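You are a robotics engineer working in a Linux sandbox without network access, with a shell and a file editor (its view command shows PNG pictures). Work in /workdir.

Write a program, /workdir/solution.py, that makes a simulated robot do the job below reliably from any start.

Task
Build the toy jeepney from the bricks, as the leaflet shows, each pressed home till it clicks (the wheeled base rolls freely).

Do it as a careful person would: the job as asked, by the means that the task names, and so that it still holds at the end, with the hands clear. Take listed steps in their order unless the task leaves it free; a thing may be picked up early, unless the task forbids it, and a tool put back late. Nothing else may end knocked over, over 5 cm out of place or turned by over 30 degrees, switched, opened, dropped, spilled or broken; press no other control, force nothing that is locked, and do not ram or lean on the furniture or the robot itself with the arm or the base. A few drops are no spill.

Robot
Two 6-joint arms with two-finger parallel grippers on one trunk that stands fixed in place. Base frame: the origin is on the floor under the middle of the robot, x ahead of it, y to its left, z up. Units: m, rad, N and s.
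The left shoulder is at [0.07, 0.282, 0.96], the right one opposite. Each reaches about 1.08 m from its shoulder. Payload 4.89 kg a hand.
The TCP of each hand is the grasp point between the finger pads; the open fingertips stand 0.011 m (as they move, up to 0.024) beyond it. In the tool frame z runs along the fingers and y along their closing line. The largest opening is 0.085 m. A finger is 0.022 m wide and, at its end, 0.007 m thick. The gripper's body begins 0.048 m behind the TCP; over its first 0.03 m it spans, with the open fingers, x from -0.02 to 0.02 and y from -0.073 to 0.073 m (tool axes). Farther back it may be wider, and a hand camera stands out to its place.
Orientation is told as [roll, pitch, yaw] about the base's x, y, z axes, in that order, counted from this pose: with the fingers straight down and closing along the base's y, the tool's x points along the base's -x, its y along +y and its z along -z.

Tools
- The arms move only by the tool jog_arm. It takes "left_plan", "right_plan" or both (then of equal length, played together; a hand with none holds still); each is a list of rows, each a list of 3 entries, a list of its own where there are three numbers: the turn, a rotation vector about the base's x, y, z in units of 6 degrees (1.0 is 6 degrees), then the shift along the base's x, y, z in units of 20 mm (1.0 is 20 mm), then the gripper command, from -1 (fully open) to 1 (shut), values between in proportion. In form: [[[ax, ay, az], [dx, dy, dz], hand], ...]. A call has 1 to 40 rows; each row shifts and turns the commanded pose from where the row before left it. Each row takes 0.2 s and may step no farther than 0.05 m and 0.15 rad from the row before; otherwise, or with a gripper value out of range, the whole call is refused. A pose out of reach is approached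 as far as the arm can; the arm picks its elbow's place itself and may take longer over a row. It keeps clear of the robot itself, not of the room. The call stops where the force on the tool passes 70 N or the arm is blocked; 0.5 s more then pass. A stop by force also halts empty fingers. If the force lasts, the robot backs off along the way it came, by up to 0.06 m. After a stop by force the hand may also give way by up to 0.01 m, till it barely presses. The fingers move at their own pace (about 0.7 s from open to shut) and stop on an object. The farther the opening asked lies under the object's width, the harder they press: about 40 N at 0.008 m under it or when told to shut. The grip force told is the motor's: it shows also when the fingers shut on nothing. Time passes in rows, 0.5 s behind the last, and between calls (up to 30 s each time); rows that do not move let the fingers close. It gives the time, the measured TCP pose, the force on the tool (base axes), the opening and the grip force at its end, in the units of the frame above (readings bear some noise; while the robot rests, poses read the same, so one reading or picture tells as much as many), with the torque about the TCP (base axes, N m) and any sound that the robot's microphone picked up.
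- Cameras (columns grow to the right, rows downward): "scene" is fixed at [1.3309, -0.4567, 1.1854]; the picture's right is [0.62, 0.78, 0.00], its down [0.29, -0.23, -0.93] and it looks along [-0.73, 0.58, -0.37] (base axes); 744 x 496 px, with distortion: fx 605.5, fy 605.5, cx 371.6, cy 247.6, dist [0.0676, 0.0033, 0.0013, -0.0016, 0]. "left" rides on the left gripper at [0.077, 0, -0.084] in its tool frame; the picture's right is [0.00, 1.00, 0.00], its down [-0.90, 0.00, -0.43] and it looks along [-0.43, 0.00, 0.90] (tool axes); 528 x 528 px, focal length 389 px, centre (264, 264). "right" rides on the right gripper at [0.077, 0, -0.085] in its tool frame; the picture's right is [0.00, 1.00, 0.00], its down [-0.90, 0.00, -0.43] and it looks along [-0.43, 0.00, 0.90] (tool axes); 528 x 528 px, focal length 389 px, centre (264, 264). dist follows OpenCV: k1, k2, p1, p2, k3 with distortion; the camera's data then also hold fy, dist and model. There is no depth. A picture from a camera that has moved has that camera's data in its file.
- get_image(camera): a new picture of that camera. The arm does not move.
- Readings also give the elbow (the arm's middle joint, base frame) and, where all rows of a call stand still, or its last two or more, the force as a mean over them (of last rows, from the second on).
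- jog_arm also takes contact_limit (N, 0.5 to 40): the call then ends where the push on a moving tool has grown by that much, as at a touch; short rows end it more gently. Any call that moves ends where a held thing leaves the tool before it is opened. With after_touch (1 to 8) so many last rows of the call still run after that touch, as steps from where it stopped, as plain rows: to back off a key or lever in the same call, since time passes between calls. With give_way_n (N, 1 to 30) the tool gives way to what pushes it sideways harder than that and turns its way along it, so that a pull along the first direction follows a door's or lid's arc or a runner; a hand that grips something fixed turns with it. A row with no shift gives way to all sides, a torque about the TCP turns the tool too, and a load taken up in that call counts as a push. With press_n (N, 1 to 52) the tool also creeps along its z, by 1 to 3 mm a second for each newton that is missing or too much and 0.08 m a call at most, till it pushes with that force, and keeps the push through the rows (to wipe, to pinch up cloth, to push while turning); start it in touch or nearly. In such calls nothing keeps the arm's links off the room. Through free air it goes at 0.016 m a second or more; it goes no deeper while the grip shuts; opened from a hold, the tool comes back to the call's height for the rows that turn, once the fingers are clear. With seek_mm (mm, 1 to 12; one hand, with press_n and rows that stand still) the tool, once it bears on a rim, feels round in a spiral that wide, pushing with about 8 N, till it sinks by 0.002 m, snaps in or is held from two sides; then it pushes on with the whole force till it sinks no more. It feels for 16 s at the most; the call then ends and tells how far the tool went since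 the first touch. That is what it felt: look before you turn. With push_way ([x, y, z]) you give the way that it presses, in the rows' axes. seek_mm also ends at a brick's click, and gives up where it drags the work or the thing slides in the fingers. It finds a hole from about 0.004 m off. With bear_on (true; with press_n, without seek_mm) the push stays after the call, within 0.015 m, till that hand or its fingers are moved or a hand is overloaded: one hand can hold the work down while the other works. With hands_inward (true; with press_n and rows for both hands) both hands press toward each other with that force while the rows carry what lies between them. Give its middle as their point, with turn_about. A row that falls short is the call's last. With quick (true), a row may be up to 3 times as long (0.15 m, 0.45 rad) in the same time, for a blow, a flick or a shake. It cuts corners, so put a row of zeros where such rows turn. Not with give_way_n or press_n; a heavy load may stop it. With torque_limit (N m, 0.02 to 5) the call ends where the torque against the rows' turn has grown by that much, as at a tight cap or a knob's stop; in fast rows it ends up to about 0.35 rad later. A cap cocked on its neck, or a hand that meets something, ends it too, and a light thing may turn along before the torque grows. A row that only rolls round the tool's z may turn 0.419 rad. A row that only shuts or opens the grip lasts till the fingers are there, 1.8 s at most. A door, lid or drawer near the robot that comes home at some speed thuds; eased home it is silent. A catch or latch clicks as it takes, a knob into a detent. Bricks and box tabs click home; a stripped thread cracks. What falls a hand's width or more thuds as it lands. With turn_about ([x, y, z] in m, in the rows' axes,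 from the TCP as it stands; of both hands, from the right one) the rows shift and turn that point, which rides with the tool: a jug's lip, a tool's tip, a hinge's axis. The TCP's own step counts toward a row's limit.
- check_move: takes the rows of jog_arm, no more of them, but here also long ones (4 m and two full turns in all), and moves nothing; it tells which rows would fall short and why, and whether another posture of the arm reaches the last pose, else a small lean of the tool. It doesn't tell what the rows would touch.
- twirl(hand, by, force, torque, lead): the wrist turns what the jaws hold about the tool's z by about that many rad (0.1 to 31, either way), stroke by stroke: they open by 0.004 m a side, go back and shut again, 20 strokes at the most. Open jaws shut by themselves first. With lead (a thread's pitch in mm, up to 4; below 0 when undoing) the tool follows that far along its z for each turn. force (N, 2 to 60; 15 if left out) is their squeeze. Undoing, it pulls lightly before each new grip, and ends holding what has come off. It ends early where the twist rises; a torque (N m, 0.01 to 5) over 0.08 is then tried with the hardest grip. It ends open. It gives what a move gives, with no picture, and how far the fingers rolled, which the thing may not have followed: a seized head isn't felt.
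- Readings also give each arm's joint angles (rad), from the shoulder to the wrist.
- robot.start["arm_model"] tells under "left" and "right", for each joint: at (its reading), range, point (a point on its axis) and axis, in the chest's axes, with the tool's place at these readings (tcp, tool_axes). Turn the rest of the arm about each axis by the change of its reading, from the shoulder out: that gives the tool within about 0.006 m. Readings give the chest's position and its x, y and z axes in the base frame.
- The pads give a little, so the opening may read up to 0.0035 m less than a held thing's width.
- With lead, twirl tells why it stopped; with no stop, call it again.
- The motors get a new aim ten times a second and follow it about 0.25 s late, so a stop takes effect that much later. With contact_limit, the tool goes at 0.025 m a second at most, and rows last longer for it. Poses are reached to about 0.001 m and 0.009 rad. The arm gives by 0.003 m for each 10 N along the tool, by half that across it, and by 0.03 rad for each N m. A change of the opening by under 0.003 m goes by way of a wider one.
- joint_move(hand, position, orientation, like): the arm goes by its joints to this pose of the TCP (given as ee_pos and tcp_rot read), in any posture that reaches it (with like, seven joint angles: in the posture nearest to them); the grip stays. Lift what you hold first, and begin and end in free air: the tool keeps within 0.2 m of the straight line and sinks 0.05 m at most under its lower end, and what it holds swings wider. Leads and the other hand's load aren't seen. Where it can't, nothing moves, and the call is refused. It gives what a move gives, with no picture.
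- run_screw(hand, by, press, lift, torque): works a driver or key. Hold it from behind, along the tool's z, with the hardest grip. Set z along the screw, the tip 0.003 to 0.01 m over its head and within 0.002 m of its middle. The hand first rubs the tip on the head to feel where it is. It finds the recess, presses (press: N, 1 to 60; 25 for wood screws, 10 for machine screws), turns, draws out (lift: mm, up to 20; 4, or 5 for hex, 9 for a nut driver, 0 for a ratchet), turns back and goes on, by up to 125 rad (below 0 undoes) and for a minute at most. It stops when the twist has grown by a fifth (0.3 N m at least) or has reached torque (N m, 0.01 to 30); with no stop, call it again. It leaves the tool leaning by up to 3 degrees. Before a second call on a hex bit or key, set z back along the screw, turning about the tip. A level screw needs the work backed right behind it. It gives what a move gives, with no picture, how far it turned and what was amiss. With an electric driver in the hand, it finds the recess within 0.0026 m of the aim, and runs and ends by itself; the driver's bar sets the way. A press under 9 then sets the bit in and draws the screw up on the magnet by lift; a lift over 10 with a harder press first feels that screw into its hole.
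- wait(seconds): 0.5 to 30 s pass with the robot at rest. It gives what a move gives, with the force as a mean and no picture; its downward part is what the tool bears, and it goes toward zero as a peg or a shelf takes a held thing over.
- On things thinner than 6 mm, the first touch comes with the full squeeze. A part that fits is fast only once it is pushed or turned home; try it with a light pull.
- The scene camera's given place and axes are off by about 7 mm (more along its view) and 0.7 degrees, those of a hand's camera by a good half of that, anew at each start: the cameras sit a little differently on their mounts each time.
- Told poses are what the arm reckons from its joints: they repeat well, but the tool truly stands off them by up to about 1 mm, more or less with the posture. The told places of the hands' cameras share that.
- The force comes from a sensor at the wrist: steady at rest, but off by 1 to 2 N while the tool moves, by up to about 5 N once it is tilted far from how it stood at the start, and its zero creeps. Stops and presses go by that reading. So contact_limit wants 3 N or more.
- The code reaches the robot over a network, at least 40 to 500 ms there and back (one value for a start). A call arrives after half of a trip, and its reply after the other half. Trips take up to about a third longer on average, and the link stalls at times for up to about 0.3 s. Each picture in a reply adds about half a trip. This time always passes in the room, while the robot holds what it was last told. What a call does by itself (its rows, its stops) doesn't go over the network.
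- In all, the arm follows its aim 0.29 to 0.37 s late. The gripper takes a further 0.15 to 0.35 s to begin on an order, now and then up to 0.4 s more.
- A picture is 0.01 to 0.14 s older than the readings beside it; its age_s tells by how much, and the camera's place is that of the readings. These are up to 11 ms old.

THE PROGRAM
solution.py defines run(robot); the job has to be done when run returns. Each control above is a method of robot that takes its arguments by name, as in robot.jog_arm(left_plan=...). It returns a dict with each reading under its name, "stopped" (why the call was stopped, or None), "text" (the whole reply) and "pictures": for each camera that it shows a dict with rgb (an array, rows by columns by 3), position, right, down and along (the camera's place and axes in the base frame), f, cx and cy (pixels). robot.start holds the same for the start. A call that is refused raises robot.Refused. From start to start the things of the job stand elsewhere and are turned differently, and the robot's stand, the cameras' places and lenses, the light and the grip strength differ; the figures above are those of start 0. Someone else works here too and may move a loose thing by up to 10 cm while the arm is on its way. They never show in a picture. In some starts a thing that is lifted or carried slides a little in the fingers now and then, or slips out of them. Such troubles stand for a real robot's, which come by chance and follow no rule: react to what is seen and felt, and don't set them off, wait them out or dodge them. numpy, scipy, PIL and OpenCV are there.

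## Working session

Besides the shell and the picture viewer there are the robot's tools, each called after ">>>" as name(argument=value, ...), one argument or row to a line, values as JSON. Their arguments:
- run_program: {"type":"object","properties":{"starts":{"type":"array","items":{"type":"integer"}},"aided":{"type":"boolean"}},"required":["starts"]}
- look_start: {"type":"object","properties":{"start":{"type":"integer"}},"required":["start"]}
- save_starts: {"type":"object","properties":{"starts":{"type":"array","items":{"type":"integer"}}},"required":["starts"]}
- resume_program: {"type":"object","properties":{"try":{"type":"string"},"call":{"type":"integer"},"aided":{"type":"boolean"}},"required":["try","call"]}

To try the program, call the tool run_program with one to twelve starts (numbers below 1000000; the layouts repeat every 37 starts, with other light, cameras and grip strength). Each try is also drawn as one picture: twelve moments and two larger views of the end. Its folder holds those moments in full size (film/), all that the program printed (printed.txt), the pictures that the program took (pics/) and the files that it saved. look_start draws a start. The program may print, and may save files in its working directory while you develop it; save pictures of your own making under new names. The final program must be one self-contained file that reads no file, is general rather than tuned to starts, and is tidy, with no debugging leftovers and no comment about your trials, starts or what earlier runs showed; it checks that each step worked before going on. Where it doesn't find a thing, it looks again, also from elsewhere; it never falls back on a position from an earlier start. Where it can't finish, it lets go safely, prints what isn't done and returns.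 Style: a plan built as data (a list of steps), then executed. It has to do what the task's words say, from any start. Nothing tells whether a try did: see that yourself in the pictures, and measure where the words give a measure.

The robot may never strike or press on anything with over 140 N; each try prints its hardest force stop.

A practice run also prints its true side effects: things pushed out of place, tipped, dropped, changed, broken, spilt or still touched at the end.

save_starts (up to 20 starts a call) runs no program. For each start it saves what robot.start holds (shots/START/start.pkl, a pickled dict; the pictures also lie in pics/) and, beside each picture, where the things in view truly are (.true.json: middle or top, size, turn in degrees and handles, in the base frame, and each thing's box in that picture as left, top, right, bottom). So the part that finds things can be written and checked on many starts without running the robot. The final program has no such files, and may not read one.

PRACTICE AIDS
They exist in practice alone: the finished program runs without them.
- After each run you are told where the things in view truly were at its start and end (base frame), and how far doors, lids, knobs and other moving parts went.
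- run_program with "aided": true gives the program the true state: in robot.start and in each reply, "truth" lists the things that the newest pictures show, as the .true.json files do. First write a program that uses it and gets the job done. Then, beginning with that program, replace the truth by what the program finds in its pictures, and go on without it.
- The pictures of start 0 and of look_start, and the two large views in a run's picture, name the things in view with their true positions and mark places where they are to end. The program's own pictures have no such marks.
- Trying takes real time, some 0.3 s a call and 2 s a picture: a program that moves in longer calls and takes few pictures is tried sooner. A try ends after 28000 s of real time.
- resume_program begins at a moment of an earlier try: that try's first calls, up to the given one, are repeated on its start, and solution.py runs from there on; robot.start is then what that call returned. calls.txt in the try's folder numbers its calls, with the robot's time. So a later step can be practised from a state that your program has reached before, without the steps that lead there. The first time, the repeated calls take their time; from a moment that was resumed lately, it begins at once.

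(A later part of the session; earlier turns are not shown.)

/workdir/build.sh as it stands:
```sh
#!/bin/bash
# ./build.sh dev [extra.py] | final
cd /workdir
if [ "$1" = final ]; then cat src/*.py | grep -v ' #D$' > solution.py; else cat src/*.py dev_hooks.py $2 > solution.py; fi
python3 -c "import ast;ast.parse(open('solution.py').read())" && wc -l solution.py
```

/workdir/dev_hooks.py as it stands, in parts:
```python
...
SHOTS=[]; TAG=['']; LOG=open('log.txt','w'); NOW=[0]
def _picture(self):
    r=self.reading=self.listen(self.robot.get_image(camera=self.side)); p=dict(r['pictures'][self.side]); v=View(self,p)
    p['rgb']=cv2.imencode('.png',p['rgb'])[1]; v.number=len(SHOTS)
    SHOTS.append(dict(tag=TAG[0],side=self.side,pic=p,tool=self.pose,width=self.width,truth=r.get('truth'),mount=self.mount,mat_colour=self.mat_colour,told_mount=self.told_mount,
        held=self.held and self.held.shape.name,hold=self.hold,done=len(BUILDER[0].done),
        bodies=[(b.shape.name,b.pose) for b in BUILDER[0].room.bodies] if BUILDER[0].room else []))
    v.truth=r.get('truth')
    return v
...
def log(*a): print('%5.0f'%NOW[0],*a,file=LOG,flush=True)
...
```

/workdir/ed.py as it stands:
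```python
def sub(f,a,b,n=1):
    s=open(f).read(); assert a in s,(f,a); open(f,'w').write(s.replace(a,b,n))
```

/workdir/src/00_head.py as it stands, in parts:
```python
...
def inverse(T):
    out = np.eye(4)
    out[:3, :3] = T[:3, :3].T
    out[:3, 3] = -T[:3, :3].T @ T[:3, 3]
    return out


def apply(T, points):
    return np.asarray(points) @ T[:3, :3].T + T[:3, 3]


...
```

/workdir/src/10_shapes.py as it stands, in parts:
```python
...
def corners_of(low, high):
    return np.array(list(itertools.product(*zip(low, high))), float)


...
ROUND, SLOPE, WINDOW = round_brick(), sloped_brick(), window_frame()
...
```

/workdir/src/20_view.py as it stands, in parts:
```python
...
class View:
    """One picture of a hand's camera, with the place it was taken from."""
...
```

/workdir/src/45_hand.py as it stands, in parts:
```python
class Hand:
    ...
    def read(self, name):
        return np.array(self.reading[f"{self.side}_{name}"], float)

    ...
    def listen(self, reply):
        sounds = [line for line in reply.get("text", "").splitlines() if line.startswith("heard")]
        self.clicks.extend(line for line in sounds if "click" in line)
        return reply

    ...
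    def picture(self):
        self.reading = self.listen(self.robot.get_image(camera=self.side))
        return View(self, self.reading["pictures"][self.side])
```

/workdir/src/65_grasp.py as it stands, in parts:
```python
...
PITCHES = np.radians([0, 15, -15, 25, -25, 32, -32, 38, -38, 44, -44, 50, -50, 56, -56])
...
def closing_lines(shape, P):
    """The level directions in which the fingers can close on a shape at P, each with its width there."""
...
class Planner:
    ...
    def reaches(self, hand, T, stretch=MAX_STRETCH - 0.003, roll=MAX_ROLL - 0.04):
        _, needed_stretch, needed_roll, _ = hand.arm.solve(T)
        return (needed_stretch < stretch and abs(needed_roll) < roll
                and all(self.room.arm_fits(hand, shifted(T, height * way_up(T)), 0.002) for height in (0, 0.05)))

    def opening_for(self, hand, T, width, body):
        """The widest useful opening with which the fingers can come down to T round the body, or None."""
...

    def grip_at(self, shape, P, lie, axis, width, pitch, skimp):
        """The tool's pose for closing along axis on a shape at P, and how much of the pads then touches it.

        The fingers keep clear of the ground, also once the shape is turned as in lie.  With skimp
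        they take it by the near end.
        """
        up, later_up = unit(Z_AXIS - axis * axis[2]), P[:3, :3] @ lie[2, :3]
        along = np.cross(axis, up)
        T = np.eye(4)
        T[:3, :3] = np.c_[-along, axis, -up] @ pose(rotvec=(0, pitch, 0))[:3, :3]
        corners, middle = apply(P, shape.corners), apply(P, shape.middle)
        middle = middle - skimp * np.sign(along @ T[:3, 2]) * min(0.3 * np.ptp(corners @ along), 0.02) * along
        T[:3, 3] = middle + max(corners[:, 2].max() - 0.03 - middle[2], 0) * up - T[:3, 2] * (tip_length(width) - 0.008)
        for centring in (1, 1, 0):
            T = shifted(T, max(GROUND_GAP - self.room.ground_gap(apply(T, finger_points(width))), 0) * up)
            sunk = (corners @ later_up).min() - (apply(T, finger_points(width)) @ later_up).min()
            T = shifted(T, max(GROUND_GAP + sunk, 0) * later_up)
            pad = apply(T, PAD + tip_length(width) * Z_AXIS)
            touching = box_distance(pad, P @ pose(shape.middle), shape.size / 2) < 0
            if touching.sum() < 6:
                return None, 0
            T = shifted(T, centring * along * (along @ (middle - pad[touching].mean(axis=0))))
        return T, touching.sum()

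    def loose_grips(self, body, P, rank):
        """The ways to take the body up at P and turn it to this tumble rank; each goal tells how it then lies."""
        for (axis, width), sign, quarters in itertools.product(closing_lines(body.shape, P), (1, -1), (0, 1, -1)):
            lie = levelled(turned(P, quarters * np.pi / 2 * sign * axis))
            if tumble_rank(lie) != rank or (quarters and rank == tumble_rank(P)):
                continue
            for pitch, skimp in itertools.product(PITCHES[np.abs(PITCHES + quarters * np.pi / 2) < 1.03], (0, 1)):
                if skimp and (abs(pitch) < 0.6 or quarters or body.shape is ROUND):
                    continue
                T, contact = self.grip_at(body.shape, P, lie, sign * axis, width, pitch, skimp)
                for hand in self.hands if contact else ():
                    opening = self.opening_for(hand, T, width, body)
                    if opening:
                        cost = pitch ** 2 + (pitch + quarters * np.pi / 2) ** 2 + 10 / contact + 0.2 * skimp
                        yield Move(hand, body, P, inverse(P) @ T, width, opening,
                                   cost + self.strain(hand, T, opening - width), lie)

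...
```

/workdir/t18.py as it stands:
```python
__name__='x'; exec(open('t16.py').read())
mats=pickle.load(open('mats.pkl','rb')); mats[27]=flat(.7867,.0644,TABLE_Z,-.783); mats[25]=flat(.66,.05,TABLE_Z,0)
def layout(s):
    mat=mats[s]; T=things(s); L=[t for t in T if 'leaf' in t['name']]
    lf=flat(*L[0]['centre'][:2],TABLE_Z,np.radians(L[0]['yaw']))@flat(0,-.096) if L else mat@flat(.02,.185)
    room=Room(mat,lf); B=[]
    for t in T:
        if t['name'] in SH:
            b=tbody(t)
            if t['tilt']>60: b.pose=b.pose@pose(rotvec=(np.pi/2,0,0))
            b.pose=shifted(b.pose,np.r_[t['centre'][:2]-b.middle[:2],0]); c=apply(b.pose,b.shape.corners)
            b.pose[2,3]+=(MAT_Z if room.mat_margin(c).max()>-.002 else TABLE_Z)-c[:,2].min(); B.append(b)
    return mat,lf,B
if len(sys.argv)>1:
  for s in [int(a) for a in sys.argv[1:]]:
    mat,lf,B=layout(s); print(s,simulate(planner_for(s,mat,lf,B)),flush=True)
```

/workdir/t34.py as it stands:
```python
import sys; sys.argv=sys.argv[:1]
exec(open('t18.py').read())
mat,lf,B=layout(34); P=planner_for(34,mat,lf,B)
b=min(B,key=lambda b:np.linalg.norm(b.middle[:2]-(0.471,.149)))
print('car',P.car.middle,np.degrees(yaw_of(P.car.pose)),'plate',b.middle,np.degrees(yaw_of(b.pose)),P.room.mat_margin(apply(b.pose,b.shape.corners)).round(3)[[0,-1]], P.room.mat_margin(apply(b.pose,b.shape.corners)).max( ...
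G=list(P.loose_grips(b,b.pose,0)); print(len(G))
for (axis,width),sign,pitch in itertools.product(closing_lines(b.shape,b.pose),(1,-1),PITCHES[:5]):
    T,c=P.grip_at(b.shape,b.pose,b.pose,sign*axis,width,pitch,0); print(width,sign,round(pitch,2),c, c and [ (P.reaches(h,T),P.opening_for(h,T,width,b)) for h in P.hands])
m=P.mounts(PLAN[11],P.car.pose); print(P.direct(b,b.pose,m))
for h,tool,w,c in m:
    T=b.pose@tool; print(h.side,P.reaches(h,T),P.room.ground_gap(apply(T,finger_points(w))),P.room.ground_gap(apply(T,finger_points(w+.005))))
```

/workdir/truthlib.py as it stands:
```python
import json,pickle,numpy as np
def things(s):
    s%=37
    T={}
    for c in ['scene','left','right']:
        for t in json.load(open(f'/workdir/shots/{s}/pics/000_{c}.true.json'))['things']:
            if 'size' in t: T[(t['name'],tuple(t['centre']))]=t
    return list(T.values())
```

View /tmp/z.png

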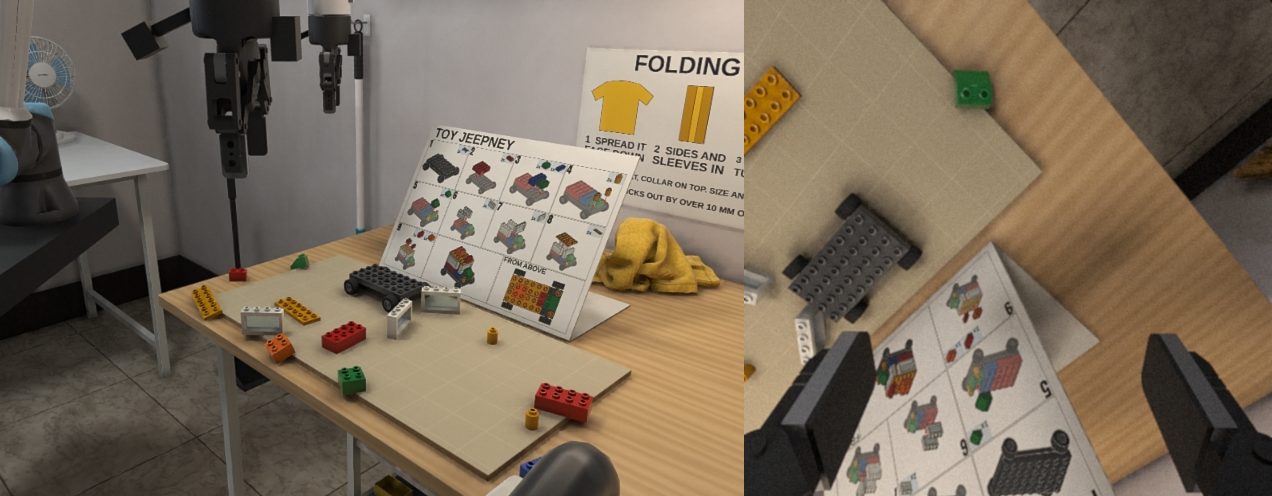

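```bash
cd /workdir && python3 - <<'E'
exec(open('ed.py').read())
f='src/65_grasp.py'
sub(f,"def grip_at(self, shape, P, lie, axis, width, pitch, skimp):","def grip_at(self, shape, P, lie, axis, width, pitch, end):")
sub(f,"""With skimp
        they take it by the near end.""","""They take
        it by the middle (end 0) or toward one of its ends (1 or -1).""")
sub(f,"middle = middle - skimp * np.sign(along @ T[:3, 2]) * min(0.3 * np.ptp(corners @ along), 0.02) * along","middle = middle + end * 0.3 * np.ptp(corners @ along) * along")
sub(f,"""            for pitch, skimp in itertools.product(PITCHES[np.abs(PITCHES + quarters * np.pi / 2) < 1.03], (0, 1)):
                if skimp and (abs(pitch) < 0.6 or quarters or body.shape is ROUND):
                    continue
                T, contact = self.grip_at(body.shape, P, lie, sign * axis, width, pitch, skimp)
""","""            for pitch, end in itertools.product(PITCHES[np.abs(PITCHES + quarters * np.pi / 2) < 1.03], (0, 1, -1)):
                end_helps = end * pitch > 0.6 or pitch == 0 and 0.06 < body.shape.size[0] < 0.1
                if end and (not end_helps or quarters or body.shape is ROUND):
                    continue
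                T, contact = self.grip_at(body.shape, P, lie, sign * axis, width, pitch, end)
""")
sub(f,"10 / contact + 0.2 * skimp","10 / contact + 0.3 * abs(end)")
E
./build.sh dev; time python3 t18.py 34 3 22 6 11
```

```text
2075 solution.py
34 l (red two-by-fou r 25>25 0s) l (blue two-by-fou r 15>15 0s) l l (yellow round l 25>25 1s) l (yellow round r 15>15 1s) l l (white window l 0>0 0s) l l l l FAIL[yellow two-by-six plate [0.471 0.149 0.723] tilt 0 0s] l l
3 (red two-by-fou r 25>25 0s) l (red two-by-fou r 38>38 0s) r l r l r l l l l l l l r
22 l (CLEAR yellow round r 0>0 2s) (red two-by-fou r 50>50 0s) l l l l (yellow round r 25>25 1s) l l l l l l r l r
6 l (red two-by-fou l 38>38 0s) l l l l l r (white window l 15>15 0s) l r l l l l (red one-by-two l 44>46 0s) l
11 l (red two-by-fou r 25>25 0s) l l l l l l l l r l r l l
real	0m13.204s
user	0m13.319s
sys	0m0.068s
```

>>> run_program(
  starts=[19,0],
  aided=true,
)

```text
start 19: the program ran to its end; ended at 9 s after 5 calls; force stops 0; side effects: none; picture: runs/018_start19/film.png
truly, at the start (base frame, m): dark grey wheeled base middle [0.638, -0.069, 0.747], turned 49.0 degrees; red two-by-four brick middle [0.629, 0.052, 0.741], turned 76.0 degrees; red two-by-four brick middle [0.829, -0.168, 0.741], turned 33.0 degrees; blue two-by-four brick middle [0.784, -0.045, 0.741], turned 98.0 degrees; green two-by-two brick middle [0.492, -0.174, 0.737], turned -85.0 degrees; yellow round brick middle [0.733, -0.429, 0.732], turned 148.0 degrees; yellow round brick middle [0.559, -0.144, 0.741], turned 75.0 degrees; green two-by-two sloped brick middle [0.37, 0.1, 0.736], turned 41.0 degrees; white one-by-four window frame middle [0.815, -0.266, 0.75], turned 125.0 degrees; white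 one-by-four window frame middle [0.446, 0.194, 0.746], turned 168.0 degrees; white one-by-four window frame middle [0.286, 0.036, 0.728], turned 77.0 degrees; yellow two-by-six building plate middle [0.594, 0.127, 0.734], turned 61.0 degrees; yellow two-by-six building plate middle [0.465, -0.007, 0.734], turned 135.0 degrees; orange two-by-two brick middle [0.721, 0.0, 0.741], turned -3.0 degrees; red one-by-two brick middle [0.432, -0.088, 0.741], turned -166.0 degrees; toy wheel middle [0.64, -0.006, 0.743], turned to 0.0 degrees (shut 0.0, open 360.0)
truly, at the end (base frame, m): dark grey wheeled base middle [0.638, -0.069, 0.747], turned 49.0 degrees; red two-by-four brick middle [0.629, 0.052, 0.741], turned 76.0 degrees; red two-by-four brick middle [0.829, -0.168, 0.741], turned 33.0 degrees; blue two-by-four brick middle [0.784, -0.045, 0.741], turned 98.0 degrees; green two-by-two brick middle [0.492, -0.174, 0.737], turned -85.0 degrees; yellow round brick middle [0.733, -0.429, 0.732], turned 148.0 degrees; yellow round brick middle [0.559, -0.144, 0.741], turned 75.0 degrees; green two-by-two sloped brick middle [0.37, 0.1, 0.736], turned 41.0 degrees; white one-by-four window frame middle [0.815, -0.266, 0.75], turned 125.0 degrees; white one-by-four window frame middle [0.446, 0.194, 0.746], turned 168.0 degrees; white one-by-four window frame middle [0.286, 0.036, 0.728], turned 77.0 degrees; yellow two-by-six building plate middle [0.594, 0.127, 0.734], turned 61.0 degrees; yellow two-by-six building plate middle [0.465, -0.007, 0.734], turned 135.0 degrees; orange two-by-two brick middle [0.721, 0.0, 0.741], turned -3.0 degrees; red one-by-two brick middle [0.432, -0.088, 0.741], turned -166.0 degrees; toy wheel middle [0.575, -0.08, 0.743], turned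 to 0.0 degrees (shut 0.0, open 360.0)
truly, parts that move: toy wheel turns from 0 (shut) to 360 (open) degrees: 0 at the start, 0 to 0 on the way, 0 at the end
line 806, in width
    return float(self.read("gripper_width"))
                 ~~~~~~~~~^^^^^^^^^^^^^^^^^
  File "solution.py", line 796, in read
    return np.array(self.reading[f"{self.side}_{name}"], float)
                    ~~~~~~~~~~~~^^^^^^^^^^^^^^^^^^^^^^^
KeyError: 'right_gripper_width'

done 0 cpu 1

start 0: the program ran to its end; ended at 7 s after 5 calls; force stops 0; side effects: none; picture: runs/018_start0/film.png
truly, at the start (base frame, m): dark grey wheeled base middle [0.624, 0.081, 0.747], turned 71.0 degrees; red two-by-four brick middle [0.731, 0.01, 0.741], turned 92.0 degrees; red two-by-four brick middle [0.878, 0.062, 0.741], turned -94.0 degrees; blue two-by-four brick middle [0.699, 0.265, 0.741], turned -92.0 degrees; green two-by-two brick middle [0.519, 0.217, 0.741], turned -17.0 degrees; yellow round brick middle [0.749, 0.234, 0.741], turned -106.0 degrees; yellow round brick middle [1.042, 0.145, 0.732], turned 131.0 degrees; green two-by-two sloped brick middle [0.322, 0.073, 0.732], turned 105.0 degrees; white one-by-four window frame middle [0.913, 0.185, 0.75], turned 175.0 degrees; white one-by-four window frame middle [0.397, 0.0, 0.75], turned 13.0 degrees; white one-by-four window frame middle [0.423, 0.296, 0.75], turned -179.0 degrees; yellow two-by-six building plate middle [0.489, 0.064, 0.734], turned -5.0 degrees; yellow two-by-six building plate middle [0.738, 0.16, 0.734], turned 106.0 degrees; orange two-by-two brick middle [0.583, 0.227, 0.741], turned 90.0 degrees; red one-by-two brick middle [0.447, 0.258, 0.741], turned 108.0 degrees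; jeepney leaflet middle [0.664, 0.431, 0.853], turned 2.0 degrees
truly, at the end (base frame, m): dark grey wheeled base middle [0.624, 0.081, 0.747], turned 71.0 degrees; red two-by-four brick middle [0.731, 0.01, 0.741], turned 92.0 degrees; red two-by-four brick middle [0.878, 0.062, 0.741], turned -94.0 degrees; blue two-by-four brick middle [0.699, 0.265, 0.741], turned -92.0 degrees; green two-by-two brick middle [0.519, 0.217, 0.741], turned -17.0 degrees; yellow round brick middle [0.749, 0.234, 0.741], turned -106.0 degrees; yellow round brick middle [1.042, 0.145, 0.732], turned 131.0 degrees; green two-by-two sloped brick middle [0.322, 0.073, 0.732], turned 105.0 degrees; white one-by-four window frame middle [0.913, 0.185, 0.75], turned 175.0 degrees; white one-by-four window frame middle [0.397, 0.0, 0.75], turned 13.0 degrees; white one-by-four window frame middle [0.423, 0.296, 0.75], turned -179.0 degrees; yellow two-by-six building plate middle [0.489, 0.064, 0.734], turned -5.0 degrees; yellow two-by-six building plate middle [0.738, 0.16, 0.734], turned 106.0 degrees; orange two-by-two brick middle [0.583, 0.227, 0.741], turned 90.0 degrees; red one-by-two brick middle [0.447, 0.258, 0.741], turned 108.0 degrees; toy wheel middle [0.57, 0.048, 0.743], turned to -0.0 degrees (shut 0.0, open 360.0)
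truly, parts that move: toy wheel turns from 0 (shut) to 360 (open) degrees: -0 at the start, -0 to -0 on the way, -0 at the end
line 806, in width
    return float(self.read("gripper_width"))
                 ~~~~~~~~~^^^^^^^^^^^^^^^^^
  File "solution.py", line 796, in read
    return np.array(self.reading[f"{self.side}_{name}"], float)
                    ~~~~~~~~~~~~^^^^^^^^^^^^^^^^^^^^^^^
KeyError: 'right_gripper_width'

done 0 cpu 1
```

```bash
cd /workdir && python3 - <<'E'
exec(open('ed.py').read())
sub('src/45_hand.py',"""        self.reading = self.listen(self.robot.get_image(camera=self.side))
        return View(self, self.reading["pictures"][self.side])""","""        return View(self, self.listen(self.robot.get_image(camera=self.side))["pictures"][self.side])""")
sub('dev_hooks.py',"r=self.reading=self.listen(self.robot.get_image(camera=self.side)); ","r=self.listen(self.robot.get_image(camera=self.side)); SHOTS or log(list(r),r['text'],list(r['pictures'][self.side])); ")
f='src/65_grasp.py'
E
./build.sh dev; cat >> t34.py <<'E'
print()
for (axis,width),sign,end in itertools.product(closing_lines(b.shape,b.pose),(1,),(1,-1)):
    T,c=P.grip_at(b.shape,b.pose,b.pose,sign*axis,width,0,end); print(width,sign,end,c, c and [ (P.reaches(h,T),P.opening_for(h,T,width,b)) for h in P.hands])
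print(apply(inverse(mat),apply(b.pose,corners_of((-.048,-.016,0),(.048,.016,0)))).round(3))
E
python3 t34.py | tail -12
```

```text
2074 solution.py
left True -0.002999999999999943 -0.0026329764330990614

0.0315 1 1 0 0
0.0315 1 -1 0 0
[[-0.332 -0.175  0.   ]
 [-0.332 -0.175  0.   ]
 [-0.324 -0.144  0.   ]
 [-0.324 -0.144  0.   ]
 [-0.24  -0.201  0.   ]
 [-0.24  -0.201  0.   ]
 [-0.231 -0.17   0.   ]
 [-0.231 -0.17   0.   ]]
```

>>> run_program(
  starts=[19,0],
  aided=true,
)

```text
start 19: the program ran to its end; ended at 1045 s after 517 calls; force stops 0; side effects: none; picture: runs/019_start19/film.png
truly, at the start (base frame, m): dark grey wheeled base middle [0.638, -0.069, 0.747], turned 49.0 degrees; red two-by-four brick middle [0.629, 0.052, 0.741], turned 76.0 degrees; red two-by-four brick middle [0.829, -0.168, 0.741], turned 33.0 degrees; blue two-by-four brick middle [0.784, -0.045, 0.741], turned 98.0 degrees; green two-by-two brick middle [0.492, -0.174, 0.737], turned -85.0 degrees; yellow round brick middle [0.733, -0.429, 0.732], turned 148.0 degrees; yellow round brick middle [0.559, -0.144, 0.741], turned 75.0 degrees; green two-by-two sloped brick middle [0.37, 0.1, 0.736], turned 41.0 degrees; white one-by-four window frame middle [0.815, -0.266, 0.75], turned 125.0 degrees; white one-by-four window frame middle [0.446, 0.194, 0.746], turned 168.0 degrees; white one-by-four window frame middle [0.286, 0.036, 0.728], turned 77.0 degrees; yellow two-by-six building plate middle [0.594, 0.127, 0.734], turned 61.0 degrees; yellow two-by-six building plate middle [0.465, -0.007, 0.734], turned 135.0 degrees; orange two-by-two brick middle [0.721, 0.0, 0.741], turned -3.0 degrees; red one-by-two brick middle [0.432, -0.088,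 0.741], turned -166.0 degrees; toy wheel middle [0.64, -0.006, 0.743], turned to 0.0 degrees (shut 0.0, open 360.0)
truly, at the end (base frame, m): dark grey wheeled base middle [0.65, -0.054, 0.747], turned 49.0 degrees; red two-by-four brick middle [0.642, -0.089, 0.773], turned -131.0 degrees; red two-by-four brick middle [0.617, -0.068, 0.773], turned 49.0 degrees; blue two-by-four brick middle [0.661, -0.042, 0.773], turned -41.0 degrees; green two-by-two brick middle [0.682, -0.017, 0.773], turned 139.0 degrees; yellow round brick middle [0.705, -0.027, 0.773], turned -148.0 degrees; green two-by-two sloped brick middle [0.682, -0.017, 0.792], turned 49.0 degrees; white one-by-four window frame middle [0.648, -0.094, 0.802], turned 49.0 degrees; white one-by-four window frame middle [0.611, -0.062, 0.802], turned 49.0 degrees; white one-by-four window frame middle [0.666, -0.036, 0.802], turned 139.0 degrees; yellow two-by-six building plate middle [0.628, -0.055, 0.824], turned 49.0 degrees; yellow two-by-six building plate middle [0.652, -0.076, 0.824], turned 49.0 degrees; orange two-by-two brick middle [0.721, 0.0, 0.741], turned -3.0 degrees; red one-by-two brick middle [0.432, -0.089, 0.741], turned -166.0 degrees
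truly, parts that move: toy wheel turns from 0 (shut) to 360 (open) degrees: 0 at the start, 0 to 82.3 on the way, 82.3 at the end
Stopped: no hand can take the orange two-by-two brick to its place. Not done: orange two-by-two brick, red one-by-two brick
done 12 cpu 218

start 0: the program ran to its end; ended at 1029 s after 508 calls; force stops 0; side effects: none; picture: runs/019_start0/film.png
truly, at the start (base frame, m): dark grey wheeled base middle [0.624, 0.081, 0.747], turned 71.0 degrees; red two-by-four brick middle [0.731, 0.01, 0.741], turned 92.0 degrees; red two-by-four brick middle [0.878, 0.062, 0.741], turned -94.0 degrees; blue two-by-four brick middle [0.699, 0.265, 0.741], turned -92.0 degrees; green two-by-two brick middle [0.519, 0.217, 0.741], turned -17.0 degrees; yellow round brick middle [0.749, 0.234, 0.741], turned -106.0 degrees; yellow round brick middle [1.042, 0.145, 0.732], turned 131.0 degrees; green two-by-two sloped brick middle [0.322, 0.073, 0.732], turned 105.0 degrees; white one-by-four window frame middle [0.913, 0.185, 0.75], turned 175.0 degrees; white one-by-four window frame middle [0.397, 0.0, 0.75], turned 13.0 degrees; white one-by-four window frame middle [0.423, 0.296, 0.75], turned -179.0 degrees; yellow two-by-six building plate middle [0.489, 0.064, 0.734], turned -5.0 degrees; yellow two-by-six building plate middle [0.738, 0.16, 0.734], turned 106.0 degrees; orange two-by-two brick middle [0.583, 0.227, 0.741], turned 90.0 degrees; red one-by-two brick middle [0.447, 0.258, 0.741], turned 108.0 degrees; jeepney leaflet middle [0.664, 0.431, 0.853], turned 2.0 degrees
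truly, at the end (base frame, m): dark grey wheeled base middle [0.625, 0.077, 0.747], turned 70.0 degrees; red two-by-four brick middle [0.629, 0.042, 0.773], turned 70.0 degrees; red two-by-four brick middle [0.599, 0.053, 0.773], turned -110.0 degrees; blue two-by-four brick middle [0.63, 0.092, 0.773], turned 160.0 degrees; green two-by-two brick middle [0.641, 0.122, 0.773], turned -110.0 degrees; yellow round brick middle [0.667, 0.122, 0.773], turned -115.0 degrees; green two-by-two sloped brick middle [0.641, 0.122, 0.792], turned 70.0 degrees; white one-by-four window frame middle [0.913, 0.185, 0.75], turned 175.0 degrees; white one-by-four window frame middle [0.636, 0.039, 0.802], turned 70.0 degrees; white one-by-four window frame middle [0.423, 0.296, 0.75], turned -179.0 degrees; yellow two-by-six building plate middle [0.489, 0.064, 0.734], turned -5.0 degrees; yellow two-by-six building plate middle [0.738, 0.16, 0.734], turned 106.0 degrees; orange two-by-two brick middle [0.583, 0.227, 0.741], turned 90.0 degrees; red one-by-two brick middle [0.447, 0.258, 0.741], turned 108.0 degrees
truly, parts that move: toy wheel turns from 0 (shut) to 360 (open) degrees: -0 at the start, -15.1 to 2.1 on the way, -9.9 at the end
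Stopped: the arm did not arrive. Not done: white window frame, white window frame, yellow two-by-six plate, yellow two-by-six plate, orange two-by-two brick, red one-by-two brick
done 8 cpu 172
```

```bash
cd /workdir; cat brief.sh; head -3 runs/019_start19/log.txt | cut -c1-600; ./brief.sh runs/019_start19 | cut -c1-200; echo; ./brief.sh runs/019_start0 | cut -c1-200
```

```text
#!/bin/bash
# brief.sh run-dir : the notable lines of a log
grep -E "STEP|TROUBLE|seek|found|move |final|survey|calibr|thud|Traceback|left the tool|stopped.*(force|block)" $1/log.txt | grep -v "touch" | sed -E 's/two-by-|one-by-//; s/ brick//; s/tool tilt/t/; s/ +/ /g' | cut -c1-${2:-150} | awk '/STEP/{printf "\n%s S%s:",$1,$3;next} /direct/{printf " [%s]",substr($(NF-3),1,1);next} {printf "\n    %s",$0}'; echo
    8 ['stopped', 'text', 'taken', 'truth', 'pictures'] taken ['position', 'right', 'down', 'along', 'f', 'cx', 'cy', 'age_s', 'rgb']
  100 calibrated [0.45, 0.43, 0.62, 0.78, 0.77, 0.79, 0.78, 0.79]
  100 survey 15 bodies; min score 1.18 [array([ 2.6,  4.3,  2.2, -0. , -0.4, -0.1]), array([-6.1,  1.2, -3.7,  0. ,  0.1,  0.1])]

     100 calibrated [0.45, 0.43, 0.62, 0.78, 0.77, 0.79, 0.78, 0.79]
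     100 survey 15 bodies; min score 1.18 [array([ 2.6, 4.3, 2.2, -0. , -0.4, -0.1]), array([-6.1, 1.2, -3.7, 0. , 0.1, 0.1])]
100 S0: [r]
179 S1: [r]
     201 > stopped in row 12 (right hand): the held thing left the tool; the commanded pose is now the measured one w 0.0
     201 TROUBLE the red four slipped
     210 seek red four [ 0.7 -0.1 0.8]
     222 found [('red four', 1.7, 'err [ 0.5 -0.3 -0.5] tilt 0')] [r]
276 S2: [r]
328 S3: [r]
370 S4: [r]
411 S5: [r]
457 S6: [r]
516 S7: [r]
565 S8: [r]
627 S9:
     643 move white window frame left [493.1 89. 736.8 62.5 -78.9 -78.9] t 0
     671 move white window frame right [ 474.4 93.4 729. -0. 0. -103.1] t 44 [r]
774 S10: [r]
842 S11: [r]
952 S12:
     962 TROUBLE no hand can take the orange two to its place
     987 TROUBLE no hand can take the orange two to its place
     1014 TROUBLE no hand can take the orange two to its place
     1038 TROUBLE no hand can take the orange two to its place


     100 calibrated [0.77, 0.77, 0.77, 0.77]
     100 survey 15 bodies; min score 1.38 [array([ 2.3, 4.2, 2.5, 0.3, -0.3, 0. ]), array([-2.5, 0.3, 2.1, -0.2, -0.4, 0.3])]
100 S0: [l]
165 S1: [l]
212 S2: [l]
254 S3: [l]
295 S4: [l]
329 S5:
     334 move yellow round left [801.5 231.7 729. 0. 0. 65.9] t 32 [l]
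412 S6: [l]
455 S7: [l]
495 S8: [r]
     520 TROUBLE the arm did not arrive [r]
     560 TROUBLE the arm did not arrive [r]
     600 TROUBLE the arm did not arrive [r]
     641 TROUBLE the arm did not arrive [r]
     681 TROUBLE the arm did not arrive [r]
     722 TROUBLE the arm did not arrive [r]
     761 TROUBLE the arm did not arrive [r]
     801 TROUBLE the arm did not arrive [r]
     842 TROUBLE the arm did not arrive [r]
     882 TROUBLE the arm did not arrive [r]
     913 TROUBLE the arm did not arrive [r]
     944 TROUBLE the arm did not arrive [r]
     983 TROUBLE the arm did not arrive [r]
     1023 TROUBLE the arm did not arrive
```

```bash
cd /workdir && awk '$1>=495 && $1<=610' runs/019_start0/log.txt | cut -c1-220; echo; awk '$1>=835 && $1<=990' runs/019_start19/log.txt | cut -c1-200; sed -n '/^def state/,/^$/p' dev.py
```

```text
  495     > hardest press of base, trunk or arm so far: 62 N | stops so far: 27 w 68.4
  495    track 86 jeepney 0.71 [-0.8 -0.2  0.  -0.  -0.  -0. ] 
  495    track 86 frame 0.66 [ 0.1  0.2  0.6 -0.7 -0.1  0. ] err [-0.1  0.5  0.2] tilt 0
  495   offset [ 0.1  0.2  0.6 -0.7 -0.1  0. ] side 0.2 high 0.6
  495 STEP 8 white window frame
  501     > hardest press of base, trunk or arm so far: 62 N | stops so far: 27 w 85.3
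  504     > hardest press of base, trunk or arm so far: 62 N | stops so far: 27 w 85.3
  504 inspect 88 white window frame [1.38, 1.38] err [ 0.5 -0.3  0.6] tilt 0
  513     > hardest press of base, trunk or arm so far: 62 N | stops so far: 27 w 85.3
  513 inspect 89 white window frame [1.39, 1.39] err [ 0.4 -0.2  0.5] tilt 0
  513   offset [166.5 240.3 -52.7  -0.3  -0.1 -68.5] side 274.8 high -52.7
  513 move white window frame right direct tool tilt 0
  520     > the left forearm leant on something, up to 42 N | hardest press of base, trunk or arm so far: 62 N | stops so far: 28 | stopped in w 85.3
  520 TROUBLE the arm did not arrive
  521     > hardest press of base, trunk or arm so far: 62 N | stops so far: 28 w 85.3
  522     > hardest press of base, trunk or arm so far: 62 N | stops so far: 28 w 85.3
  524     > hardest press of base, trunk or arm so far: 62 N | stops so far: 28 w 85.3
  527     > hardest press of base, trunk or arm so far: 62 N | stops so far: 28 w 85.3
  532     > hardest press of base, trunk or arm so far: 62 N | stops so far: 28 w 85.3
  532 inspect 91 jeepney [1.66, 1.66] err [-0.2  0.5  0.2] tilt 0
  542     > hardest press of base, trunk or arm so far: 62 N | stops so far: 28 w 85.3
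  544     > hardest press of base, trunk or arm so far: 62 N | stops so far: 28 w 85.3
  544 inspect 93 white window frame [1.42, 1.42] err [0.3 0.1 0.5] tilt 0
  554     > hardest press of base, trunk or arm so far: 62 N | stops so far: 28 w 85.3
  554 inspect 94 white window frame [1.4, 1.4] err [ 0.4 -0.1  0.7] tilt 0
  554   offset [166.7 240.8 -50.9   0.1   0.  -68.5] side 275.3 high -50.9
  554 move white window frame right direct tool tilt 0
  560     > the left forearm leant on something, up to 44 N | hardest press of base, trunk or arm so far: 62 N | stops so far: 29 | stopped in w 85.3
  560 TROUBLE the arm did not arrive
  561     > hardest press of base, trunk or arm so far: 62 N | stops so far: 29 w 85.3
  563     > hardest press of base, trunk or arm so far: 62 N | stops so far: 29 w 85.3
  564     > hardest press of base, trunk or arm so far: 62 N | stops so far: 29 w 85.3
  568     > hardest press of base, trunk or arm so far: 62 N | stops so far: 29 w 85.3
  572     > hardest press of base, trunk or arm so far: 62 N | stops so far: 29 w 85.3
  572 inspect 96 jeepney [1.67, 1.67] err [-0.2  0.8 -0. ] tilt 0
  582     > hardest press of base, trunk or arm so far: 62 N | stops so far: 29 w 85.3
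  585     > hardest press of base, trunk or arm so far: 62 N | stops so far: 29 w 85.3
  585 inspect 98 white window frame [1.41, 1.41] err [ 0.5 -0.   0.4] tilt 0
  595     > hardest press of base, trunk or arm so far: 62 N | stops so far: 29 w 85.3
  595 inspect 99 white window frame [1.41, 1.41] err [ 0.4 -0.1  0.5] tilt 0
  595   offset [166.5 240.6 -51.3  -0.    0.  -68.5] side 275.0 high -51.3
  595 move white window frame right direct tool tilt 0
  600     > the left forearm leant on something, up to 43 N | hardest press of base, trunk or arm so far: 62 N | stops so far: 30 | stopped in w 85.3
  600 TROUBLE the arm did not arrive
  601     > the left forearm leant on something, up to 6 N | hardest press of base, trunk or arm so far: 62 N | stops so far: 30 w 85.3
  603     > hardest press of base, trunk or arm so far: 62 N | stops so far: 30 w 85.3
  604     > hardest press of base, trunk or arm so far: 62 N | stops so far: 30 w 85.3
  608     > hardest press of base, trunk or arm so far: 62 N | stops so far: 30 w 85.3

  835   press 14 [-0.3  0.2 11.1] 0 sunk 0.5
  837     > heard: click w 25.1
  837   press 24 [-1.1  1.2 19.9] 1 sunk 3.3
  838   eased [-2.2  2.  25.4] 1
  842    track 129 jeepney 0.68 [ 1.7 -0.1  0.1 -0.   0.   0. ] err [ 1.1 -0.9  1. ] tilt 0
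  842    track 129 plate 0.69 [-0.1 -0.1 -0.6 -0.1 -0.3  0.2] err [ 0.2 -0.3  0.6] tilt 0
  842   offset [-0.1 -0.1 -0.6 -0.1 -0.3  0.2] side 0.2 high -0.6
  842 STEP 11 yellow two-by-six plate
  861 inspect 131 yellow two-by-six plate [1.69, 1.69] err [-0.1  0.2  0.2] tilt 0
  861   offset [117.6 146.4 -89.9   0.4   0.   12.1] side 156.8 high -89.9
  861 move yellow two-by-six plate right direct tool tilt 0
  874    track 132 plate 0.72 [ 0.3 -0.9  0.3 -0.  -0.1 -0.1] 
  886   lined up [-0.7, 0.79, -0.0] tol 0.50
  889     > stopped in row 13 (right hand): touch w 30.0
  889   down [ 0.1  0.2  0.4 -0.1  0.2 -0. ]
  891   width 25.1 of 25.2 38.8
  893    track 133 plate 0.68 [-0.3 -0.2 -0.5 -0.  -0.1  0.2] err [ 0.7 -0.3  0.8] tilt 0
  896    track 134 plate 0.74 [-0.1 -0.   0.2 -0.1  0.1  0.1] 
  896    track 134 jeepney 0.64 [ 0.3  0.5 -0.1  0.3 -0.1  0. ] err [ 0.9 -0.4  0.9] tilt 0
  896   offset [-0.2  3.6 26.4 -0.4  0.1  0.1] side 3.6 high 26.4
  906    track 135 plate 0.75 [-0.  -0.   0.  -0.  -0.1 -0. ] 
  906    track 135 jeepney 0.64 [ 0.1  0.4 -0.1  0.1 -0.   0. ] err [ 0.8 -0.1  0.8] tilt 0
  906   offset [ 0.6  2.4  7.  -0.4  0.1 -0. ] side 2.4 high 7.0
  915   lined up [0.28, -0.16, 0.0] tol 0.39
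  917     > stopped in row 7 (right hand): touch w 25.1
  917    track 136 plate 0.75 [-0.  0.  0. -0.  0. -0.] 
  917    track 136 jeepney 0.67 [ 0.1 -0.   0.1  0.   0.1 -0.1] err [ 0.8 -0.1  0.8] tilt 0
  917   offset [ 0.1  0.3  3.4 -0.1 -0.1 -0. ] side 0.3 high 3.4
  924   press 9 [ 0.3 -0.   7.5] 0 sunk 0.4
  925   eased [ 0.9 -0.4  9.6] 0
  925    track 137 plate 0.74 [-0. -0.  0. -0.  0. -0.] 
  925    track 137 jeepney 0.67 [ 0.7  0.3  0.  -0.  -0.   0.2] err [0.1 0.6 0.9] tilt 0
  925   offset [-0.   0.1  3.  -0.1 -0.1 -0.3] side 0.3 high 3.0
  934    track 138 jeepney 0.65 [-0.2 -0.2 -0.  -0.   0.   0.1] err [0.  0.3 0.9] tilt 0
  934    track 138 plate 0.73 [-0.1  0.   0.   0.2  0.2  0.1] 
  934   offset [-0.1  0.1  3.   0.1  0.1 -0.2] side 0.3 high 3.0
  944     > stopped in row 9 (right hand): touch w 0.0
  946   press 14 [ 0.1  0.1 11.8] 0 sunk 0.1
  948     > heard: click w 0.0
  948   press 24 [-0.3  0.8 20. ] 1 sunk 3.1
  949   eased [-1.7  1.7 24.7] 1
  952    track 139 jeepney 0.68 [ 1.3  0.4 -0.2  0.1 -0.  -0.2] err [0.6 0.5 0.7] tilt 0
  952    track 139 plate 0.75 [-0.2  0.2  0.1 -0.1  0.3 -0.2] 
  952   offset [-0.2  0.2  0.1 -0.1  0.3 -0.2] side 0.4 high 0.1
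  952 STEP 12 orange two-by-two brick
  962 inspect 141 orange two-by-two brick [1.66, 1.66] err [ 1.  -0.4 -0.3] tilt 0
  962   offset [118.8 -19.4 -96.8  -0.1   0.1 -51.8] side 131.9 high -96.8
  962 TROUBLE no hand can take the orange two-by-two brick to its place
  970 inspect 143 jeepney [1.65, 1.65] err [0.9 0.2 0.5] tilt 0
  987 inspect 145 orange two-by-two brick [1.71, 1.71] err [ 0.9 -0.7 -0.5] tilt 0
  987   offset [118.6 -19.  -96.8   0.    0.2 -51.8] side 131.7 high -96.8
  987 TROUBLE no hand can take the orange two-by-two brick to its place
def state(run,n):
    D=pickle.load(open(run+'/data.pkl','rb')); R=pickle.load(open(run+'/room.pkl','rb')); d=D[n]
    room=Room(R['mat'],R['leaflet']); room.bodies=[Body(SN[nm] or car_shape(PLAN[:d['done']]),p) for nm,p in d['bodies']]
    car=[b for b in room.bodies if b.shape.name in('jeepney','wheeled base')][0]
    return Planner(room,[PlanHand(s,R['start']) for s in ('left','right')],car),d['done']
```

```bash
cd /workdir && grep -n -B2 "leant" runs/019_start0/log.txt | head -60 | cut -c1-200; grep -c leant runs/*/log.txt; grep -m3 -n "hardest press" runs/019_start0/log.txt; head -c 1500 runs/019_start0/calls.txt
```

```text
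1:    5     > the left forearm leant on something, up to 34 N | hardest press of base, trunk or arm so far: 31 N | stops so far: 1 | stopped in  w 85.3
2:    7     > the left forearm leant on something, up to 13 N | hardest press of base, trunk or arm so far: 31 N | stops so far: 1 w 85.3
3-    7 ['stopped', 'text', 'taken', 'truth', 'pictures'] taken ['position', 'right', 'down', 'along', 'f', 'cx', 'cy', 'age_s', 'rgb']
4:    9     > the left forearm leant on something, up to 8 N | hardest press of base, trunk or arm so far: 31 N | stops so far: 1 w 85.3
5:   14     > the left forearm leant on something, up to 11 N | hardest press of base, trunk or arm so far: 31 N | stops so far: 1 w 85.3
6:   16     > the left forearm leant on something, up to 7 N | hardest press of base, trunk or arm so far: 31 N | stops so far: 1 w 85.3
--
14-   43     > hardest press of base, trunk or arm so far: 31 N | stops so far: 1 w 85.3
15-   46     > hardest press of base, trunk or arm so far: 31 N | stops so far: 1 w 85.3
16:   53     > the left forearm leant on something, up to 46 N | hardest press of base, trunk or arm so far: 44 N | stops so far: 2 | stopped in  w 85.3
17:   55     > the left forearm leant on something, up to 39 N | hardest press of base, trunk or arm so far: 44 N | stops so far: 3 | stopped in  w 85.3
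18:   57     > the left forearm leant on something, up to 39 N | hardest press of base, trunk or arm so far: 44 N | stops so far: 4 | stopped in  w 85.3
19:   59     > the left forearm leant on something, up to 49 N | hardest press of base, trunk or arm so far: 44 N | stops so far: 5 | stopped in  w 85.3
20:   60     > the left forearm leant on something, up to 51 N | hardest press of base, trunk or arm so far: 44 N | stops so far: 6 | stopped in  w 85.3
21:   62     > the left forearm leant on something, up to 50 N | hardest press of base, trunk or arm so far: 45 N | stops so far: 7 | stopped in  w 85.3
22:   64     > the left forearm leant on something, up to 57 N | hardest press of base, trunk or arm so far: 51 N | stops so far: 8 | stopped in  w 85.3
23:   65     > the left forearm leant on something, up to 65 N | hardest press of base, trunk or arm so far: 60 N | stops so far: 9 | stopped in  w 85.3
24:   66     > the left forearm leant on something, up to 56 N | hardest press of base, trunk or arm so far: 60 N | stops so far: 10 | stopped in w 85.3
25:   67     > the left forearm leant on something, up to 57 N | hardest press of base, trunk or arm so far: 60 N | stops so far: 11 | stopped in w 85.3
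26:   68     > the left forearm leant on something, up to 59 N | hardest press of base, trunk or arm so far: 60 N | stops so far: 12 | stopped in w 85.3
27:   69     > the left forearm leant on something, up to 61 N | hardest press of base, trunk or arm so far: 60 N | stops so far: 13 | stopped in w 85.3
28:   70     > the left forearm leant on something, up to 55 N | hardest press of base, trunk or arm so far: 60 N | stops so far: 14 | stopped in w 85.3
29:   71     > the left forearm leant on something, up to 59 N | hardest press of base, trunk or arm so far: 60 N | stops so far: 15 | stopped in w 85.3
30:   72     > the left forearm leant on something, up to 64 N | hardest press of base, trunk or arm so far: 60 N | stops so far: 16 | stopped in w 85.3
31:   73     > the left forearm leant on something, up to 61 N | hardest press of base, trunk or arm so far: 60 N | stops so far: 17 | stopped in w 85.3
32:   74     > the left forearm leant on something, up to 60 N | hardest press of base, trunk or arm so far: 60 N | stops so far: 18 | stopped in w 85.3
33:   75     > the left forearm leant on something, up to 62 N | hardest press of base, trunk or arm so far: 60 N | stops so far: 19 | stopped in w 85.3
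34:   76     > the left forearm leant on something, up to 62 N | hardest press of base, trunk or arm so far: 60 N | stops so far: 20 | stopped in w 85.3
35:   77     > the left forearm leant on something, up to 65 N | hardest press of base, trunk or arm so far: 61 N | stops so far: 21 | stopped in w 85.3
36:   78     > the left forearm leant on something, up to 65 N | hardest press of base, trunk or arm so far: 61 N | stops so far: 22 | stopped in w 85.3
37:   79     > the left forearm leant on something, up to 58 N | hardest press of base, trunk or arm so far: 61 N | stops so far: 23 | stopped in w 85.3
38:   80     > the left forearm leant on something, up to 64 N | hardest press of base, trunk or arm so far: 62 N | stops so far: 24 | stopped in w 85.3
39:   81     > the left forearm leant on something, up to 55 N | hardest press of base, trunk or arm so far: 62 N | stops so far: 25 | stopped in w 85.3
40:   82     > the left forearm leant on something, up to 62 N | hardest press of base, trunk or arm so far: 62 N | stops so far: 26 | stopped in w 85.3
41:   83     > the left forearm leant on something, up to 62 N | hardest press of base, trunk or arm so far: 62 N | stops so far: 27 | stopped in w 85.3
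42:   87     > the left forearm leant on something, up to 10 N | hardest press of base, trunk or arm so far: 62 N | stops so far: 27 w 85.3
--
444-  513   offset [166.5 240.3 -52.7  -0.3  -0.1 -68.5] side 274.8 high -52.7
445-  513 move white window frame right direct tool tilt 0
446:  520     > the left forearm leant on something, up to 42 N | hardest press of base, trunk or arm so far: 62 N | stops so far: 28 | stopped in w 85.3
--
459-  554   offset [166.7 240.8 -50.9   0.1   0.  -68.5] side 275.3 high -50.9
460-  554 move white window frame right direct tool tilt 0
461:  560     > the left forearm leant on something, up to 44 N | hardest press of base, trunk or arm so far: 62 N | stops so far: 29 | stopped in w 85.3
--
474-  595   offset [166.5 240.6 -51.3  -0.    0.  -68.5] side 275.0 high -51.3
475-  595 move white window frame right direct tool tilt 0
476:  600     > the left forearm leant on something, up to 43 N | hardest press of base, trunk or arm so far: 62 N | stops so far: 30 | stopped in w 85.3
477-  600 TROUBLE the arm did not arrive
478:  601     > the left forearm leant on something, up to 6 N | hardest press of base, trunk or arm so far: 62 N | stops so far: 30 w 85.3
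--
489-  636   offset [166.5 240.8 -51.2  -0.    0.  -68.5] side 275.3 high -51.2
490-  636 move white window frame right direct tool tilt 0
491:  641     > the left forearm leant on something, up to 45 N | hardest press of base, trunk or arm so far: 62 N | stops so far: 31 | stopped in w 85.3
492-  641 TROUBLE the arm did not arrive
493:  642     > the left forearm leant on something, up to 15 N | hardest press of base, trunk or arm so far: 62 N | stops so far: 31 w 85.3
494:  644     > the left forearm leant on something, up to 14 N | hardest press of base, trunk or arm so far: 62 N | stops so far: 31 w 85.3
495:  645     > the left forearm leant on something, up to 14 N | hardest press of base, trunk or arm so far: 62 N | stops so far: 31 w 85.3
496:  649     > the left forearm leant on something, up to 13 N | hardest press of base, trunk or arm so far: 62 N | stops so far: 31 w 85.3
--
runs/013_start0/log.txt:0
runs/013_start2/log.txt:0
runs/013_start4/log.txt:0
runs/013_start5/log.txt:0
runs/014_start0/log.txt:0
runs/014_start2/log.txt:0
runs/014_start4/log.txt:0
runs/015_start0/log.txt:0
runs/015_start2/log.txt:0
runs/015_start4/log.txt:0
runs/015_start7/log.txt:0
runs/016_start0/log.txt:0
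runs/016_start2/log.txt:0
runs/017_start0/log.txt:0
runs/017_start11/log.txt:0
runs/017_start19/log.txt:0
runs/017_start28/log.txt:0
runs/017_start5/log.txt:0
runs/017_start6/log.txt:0
runs/018_start0/log.txt:2
runs/018_start19/log.txt:0
runs/019_start0/log.txt:73
runs/019_start19/log.txt:0
1:    5     > the left forearm leant on something, up to 34 N | hardest press of base, trunk or arm so far: 31 N | stops so far: 1 | stopped in  w 85.3
2:    7     > the left forearm leant on something, up to 13 N | hardest press of base, trunk or arm so far: 31 N | stops so far: 1 w 85.3
4:    9     > the left forearm leant on something, up to 8 N | hardest press of base, trunk or arm so far: 31 N | stops so far: 1 w 85.3
1 1.6 s jog_arm
2 2.8 s jog_arm
3 4.6 s jog_arm
4 6.6 s jog_arm
5 6.7 s get_image
6 9.4 s jog_arm
7 9.5 s get_image
8 13.6 s jog_arm
9 15.6 s jog_arm
10 15.7 s get_image
11 18.4 s jog_arm
12 18.5 s get_image
13 23.9 s jog_arm
14 24.0 s get_image
15 28.1 s jog_arm
16 28.2 s get_image
17 30.3 s jog_arm
18 30.4 s get_image
19 34.3 s jog_arm
20 34.4 s get_image
21 36.5 s jog_arm
22 36.6 s get_image
23 40.6 s jog_arm
24 40.7 s get_image
25 43.0 s jog_arm
26 43.1 s get_image
27 46.2 s jog_arm
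28 46.3 s get_image
29 52.6 s jog_arm
30 54.6 s jog_arm
31 56.6 s jog_arm
32 58.6 s jog_arm
33 60.5 s jog_arm
34 62.5 s jog_arm
35 63.7 s jog_arm
36 64.7 s jog_arm
37 65.8 s jog_arm
38 66.8 s jog_arm
39 67.8 s jog_arm
40 68.8 s jog_arm
41 69.8 s jog_arm
42 70.8 s jog_arm
43 71.8 s jog_arm
44 72.9 s jog_arm
45 73.9 s jog_arm
46 74.9 s jog_arm
47 75.9 s jog_arm
48 76.9 s jog_arm
49 77.9 s jog_arm
50 78.9 s jog_arm
51 79.9 s jog_arm
52 80.9 s jog_arm
53 81.9 s jog_arm
54 83.0 s jog_arm
55 86.9 s jog_arm
56 87.1 s get_image
57 91.0 s jog_arm
58 91.1 s get_image
59 97.8 s jog_arm
60 98.0 s get_image
61 100.5 s jog_arm
62 100.6 s get_image
63 125.8 s jog_arm
64 126.0 s get_image
65 129.9 s jog_arm
66 130.0 s get_image
67 134.4 s jog_arm
68 134.5 s get_image
69 135.8 s jog_arm
70 138.4 s jog_arm
71 140.5 s jog_arm
72 142.1 s jog_arm
73 142.2 s get_image
74 144.3 s jog_arm
75 144.4 s get_image
76 145.8 s jog_arm
77 147.2 s jog_arm
78 147.3 s get_image
79 148.7 s jog_arm
80 149.7 s jog_arm
81 150.7 s j
```

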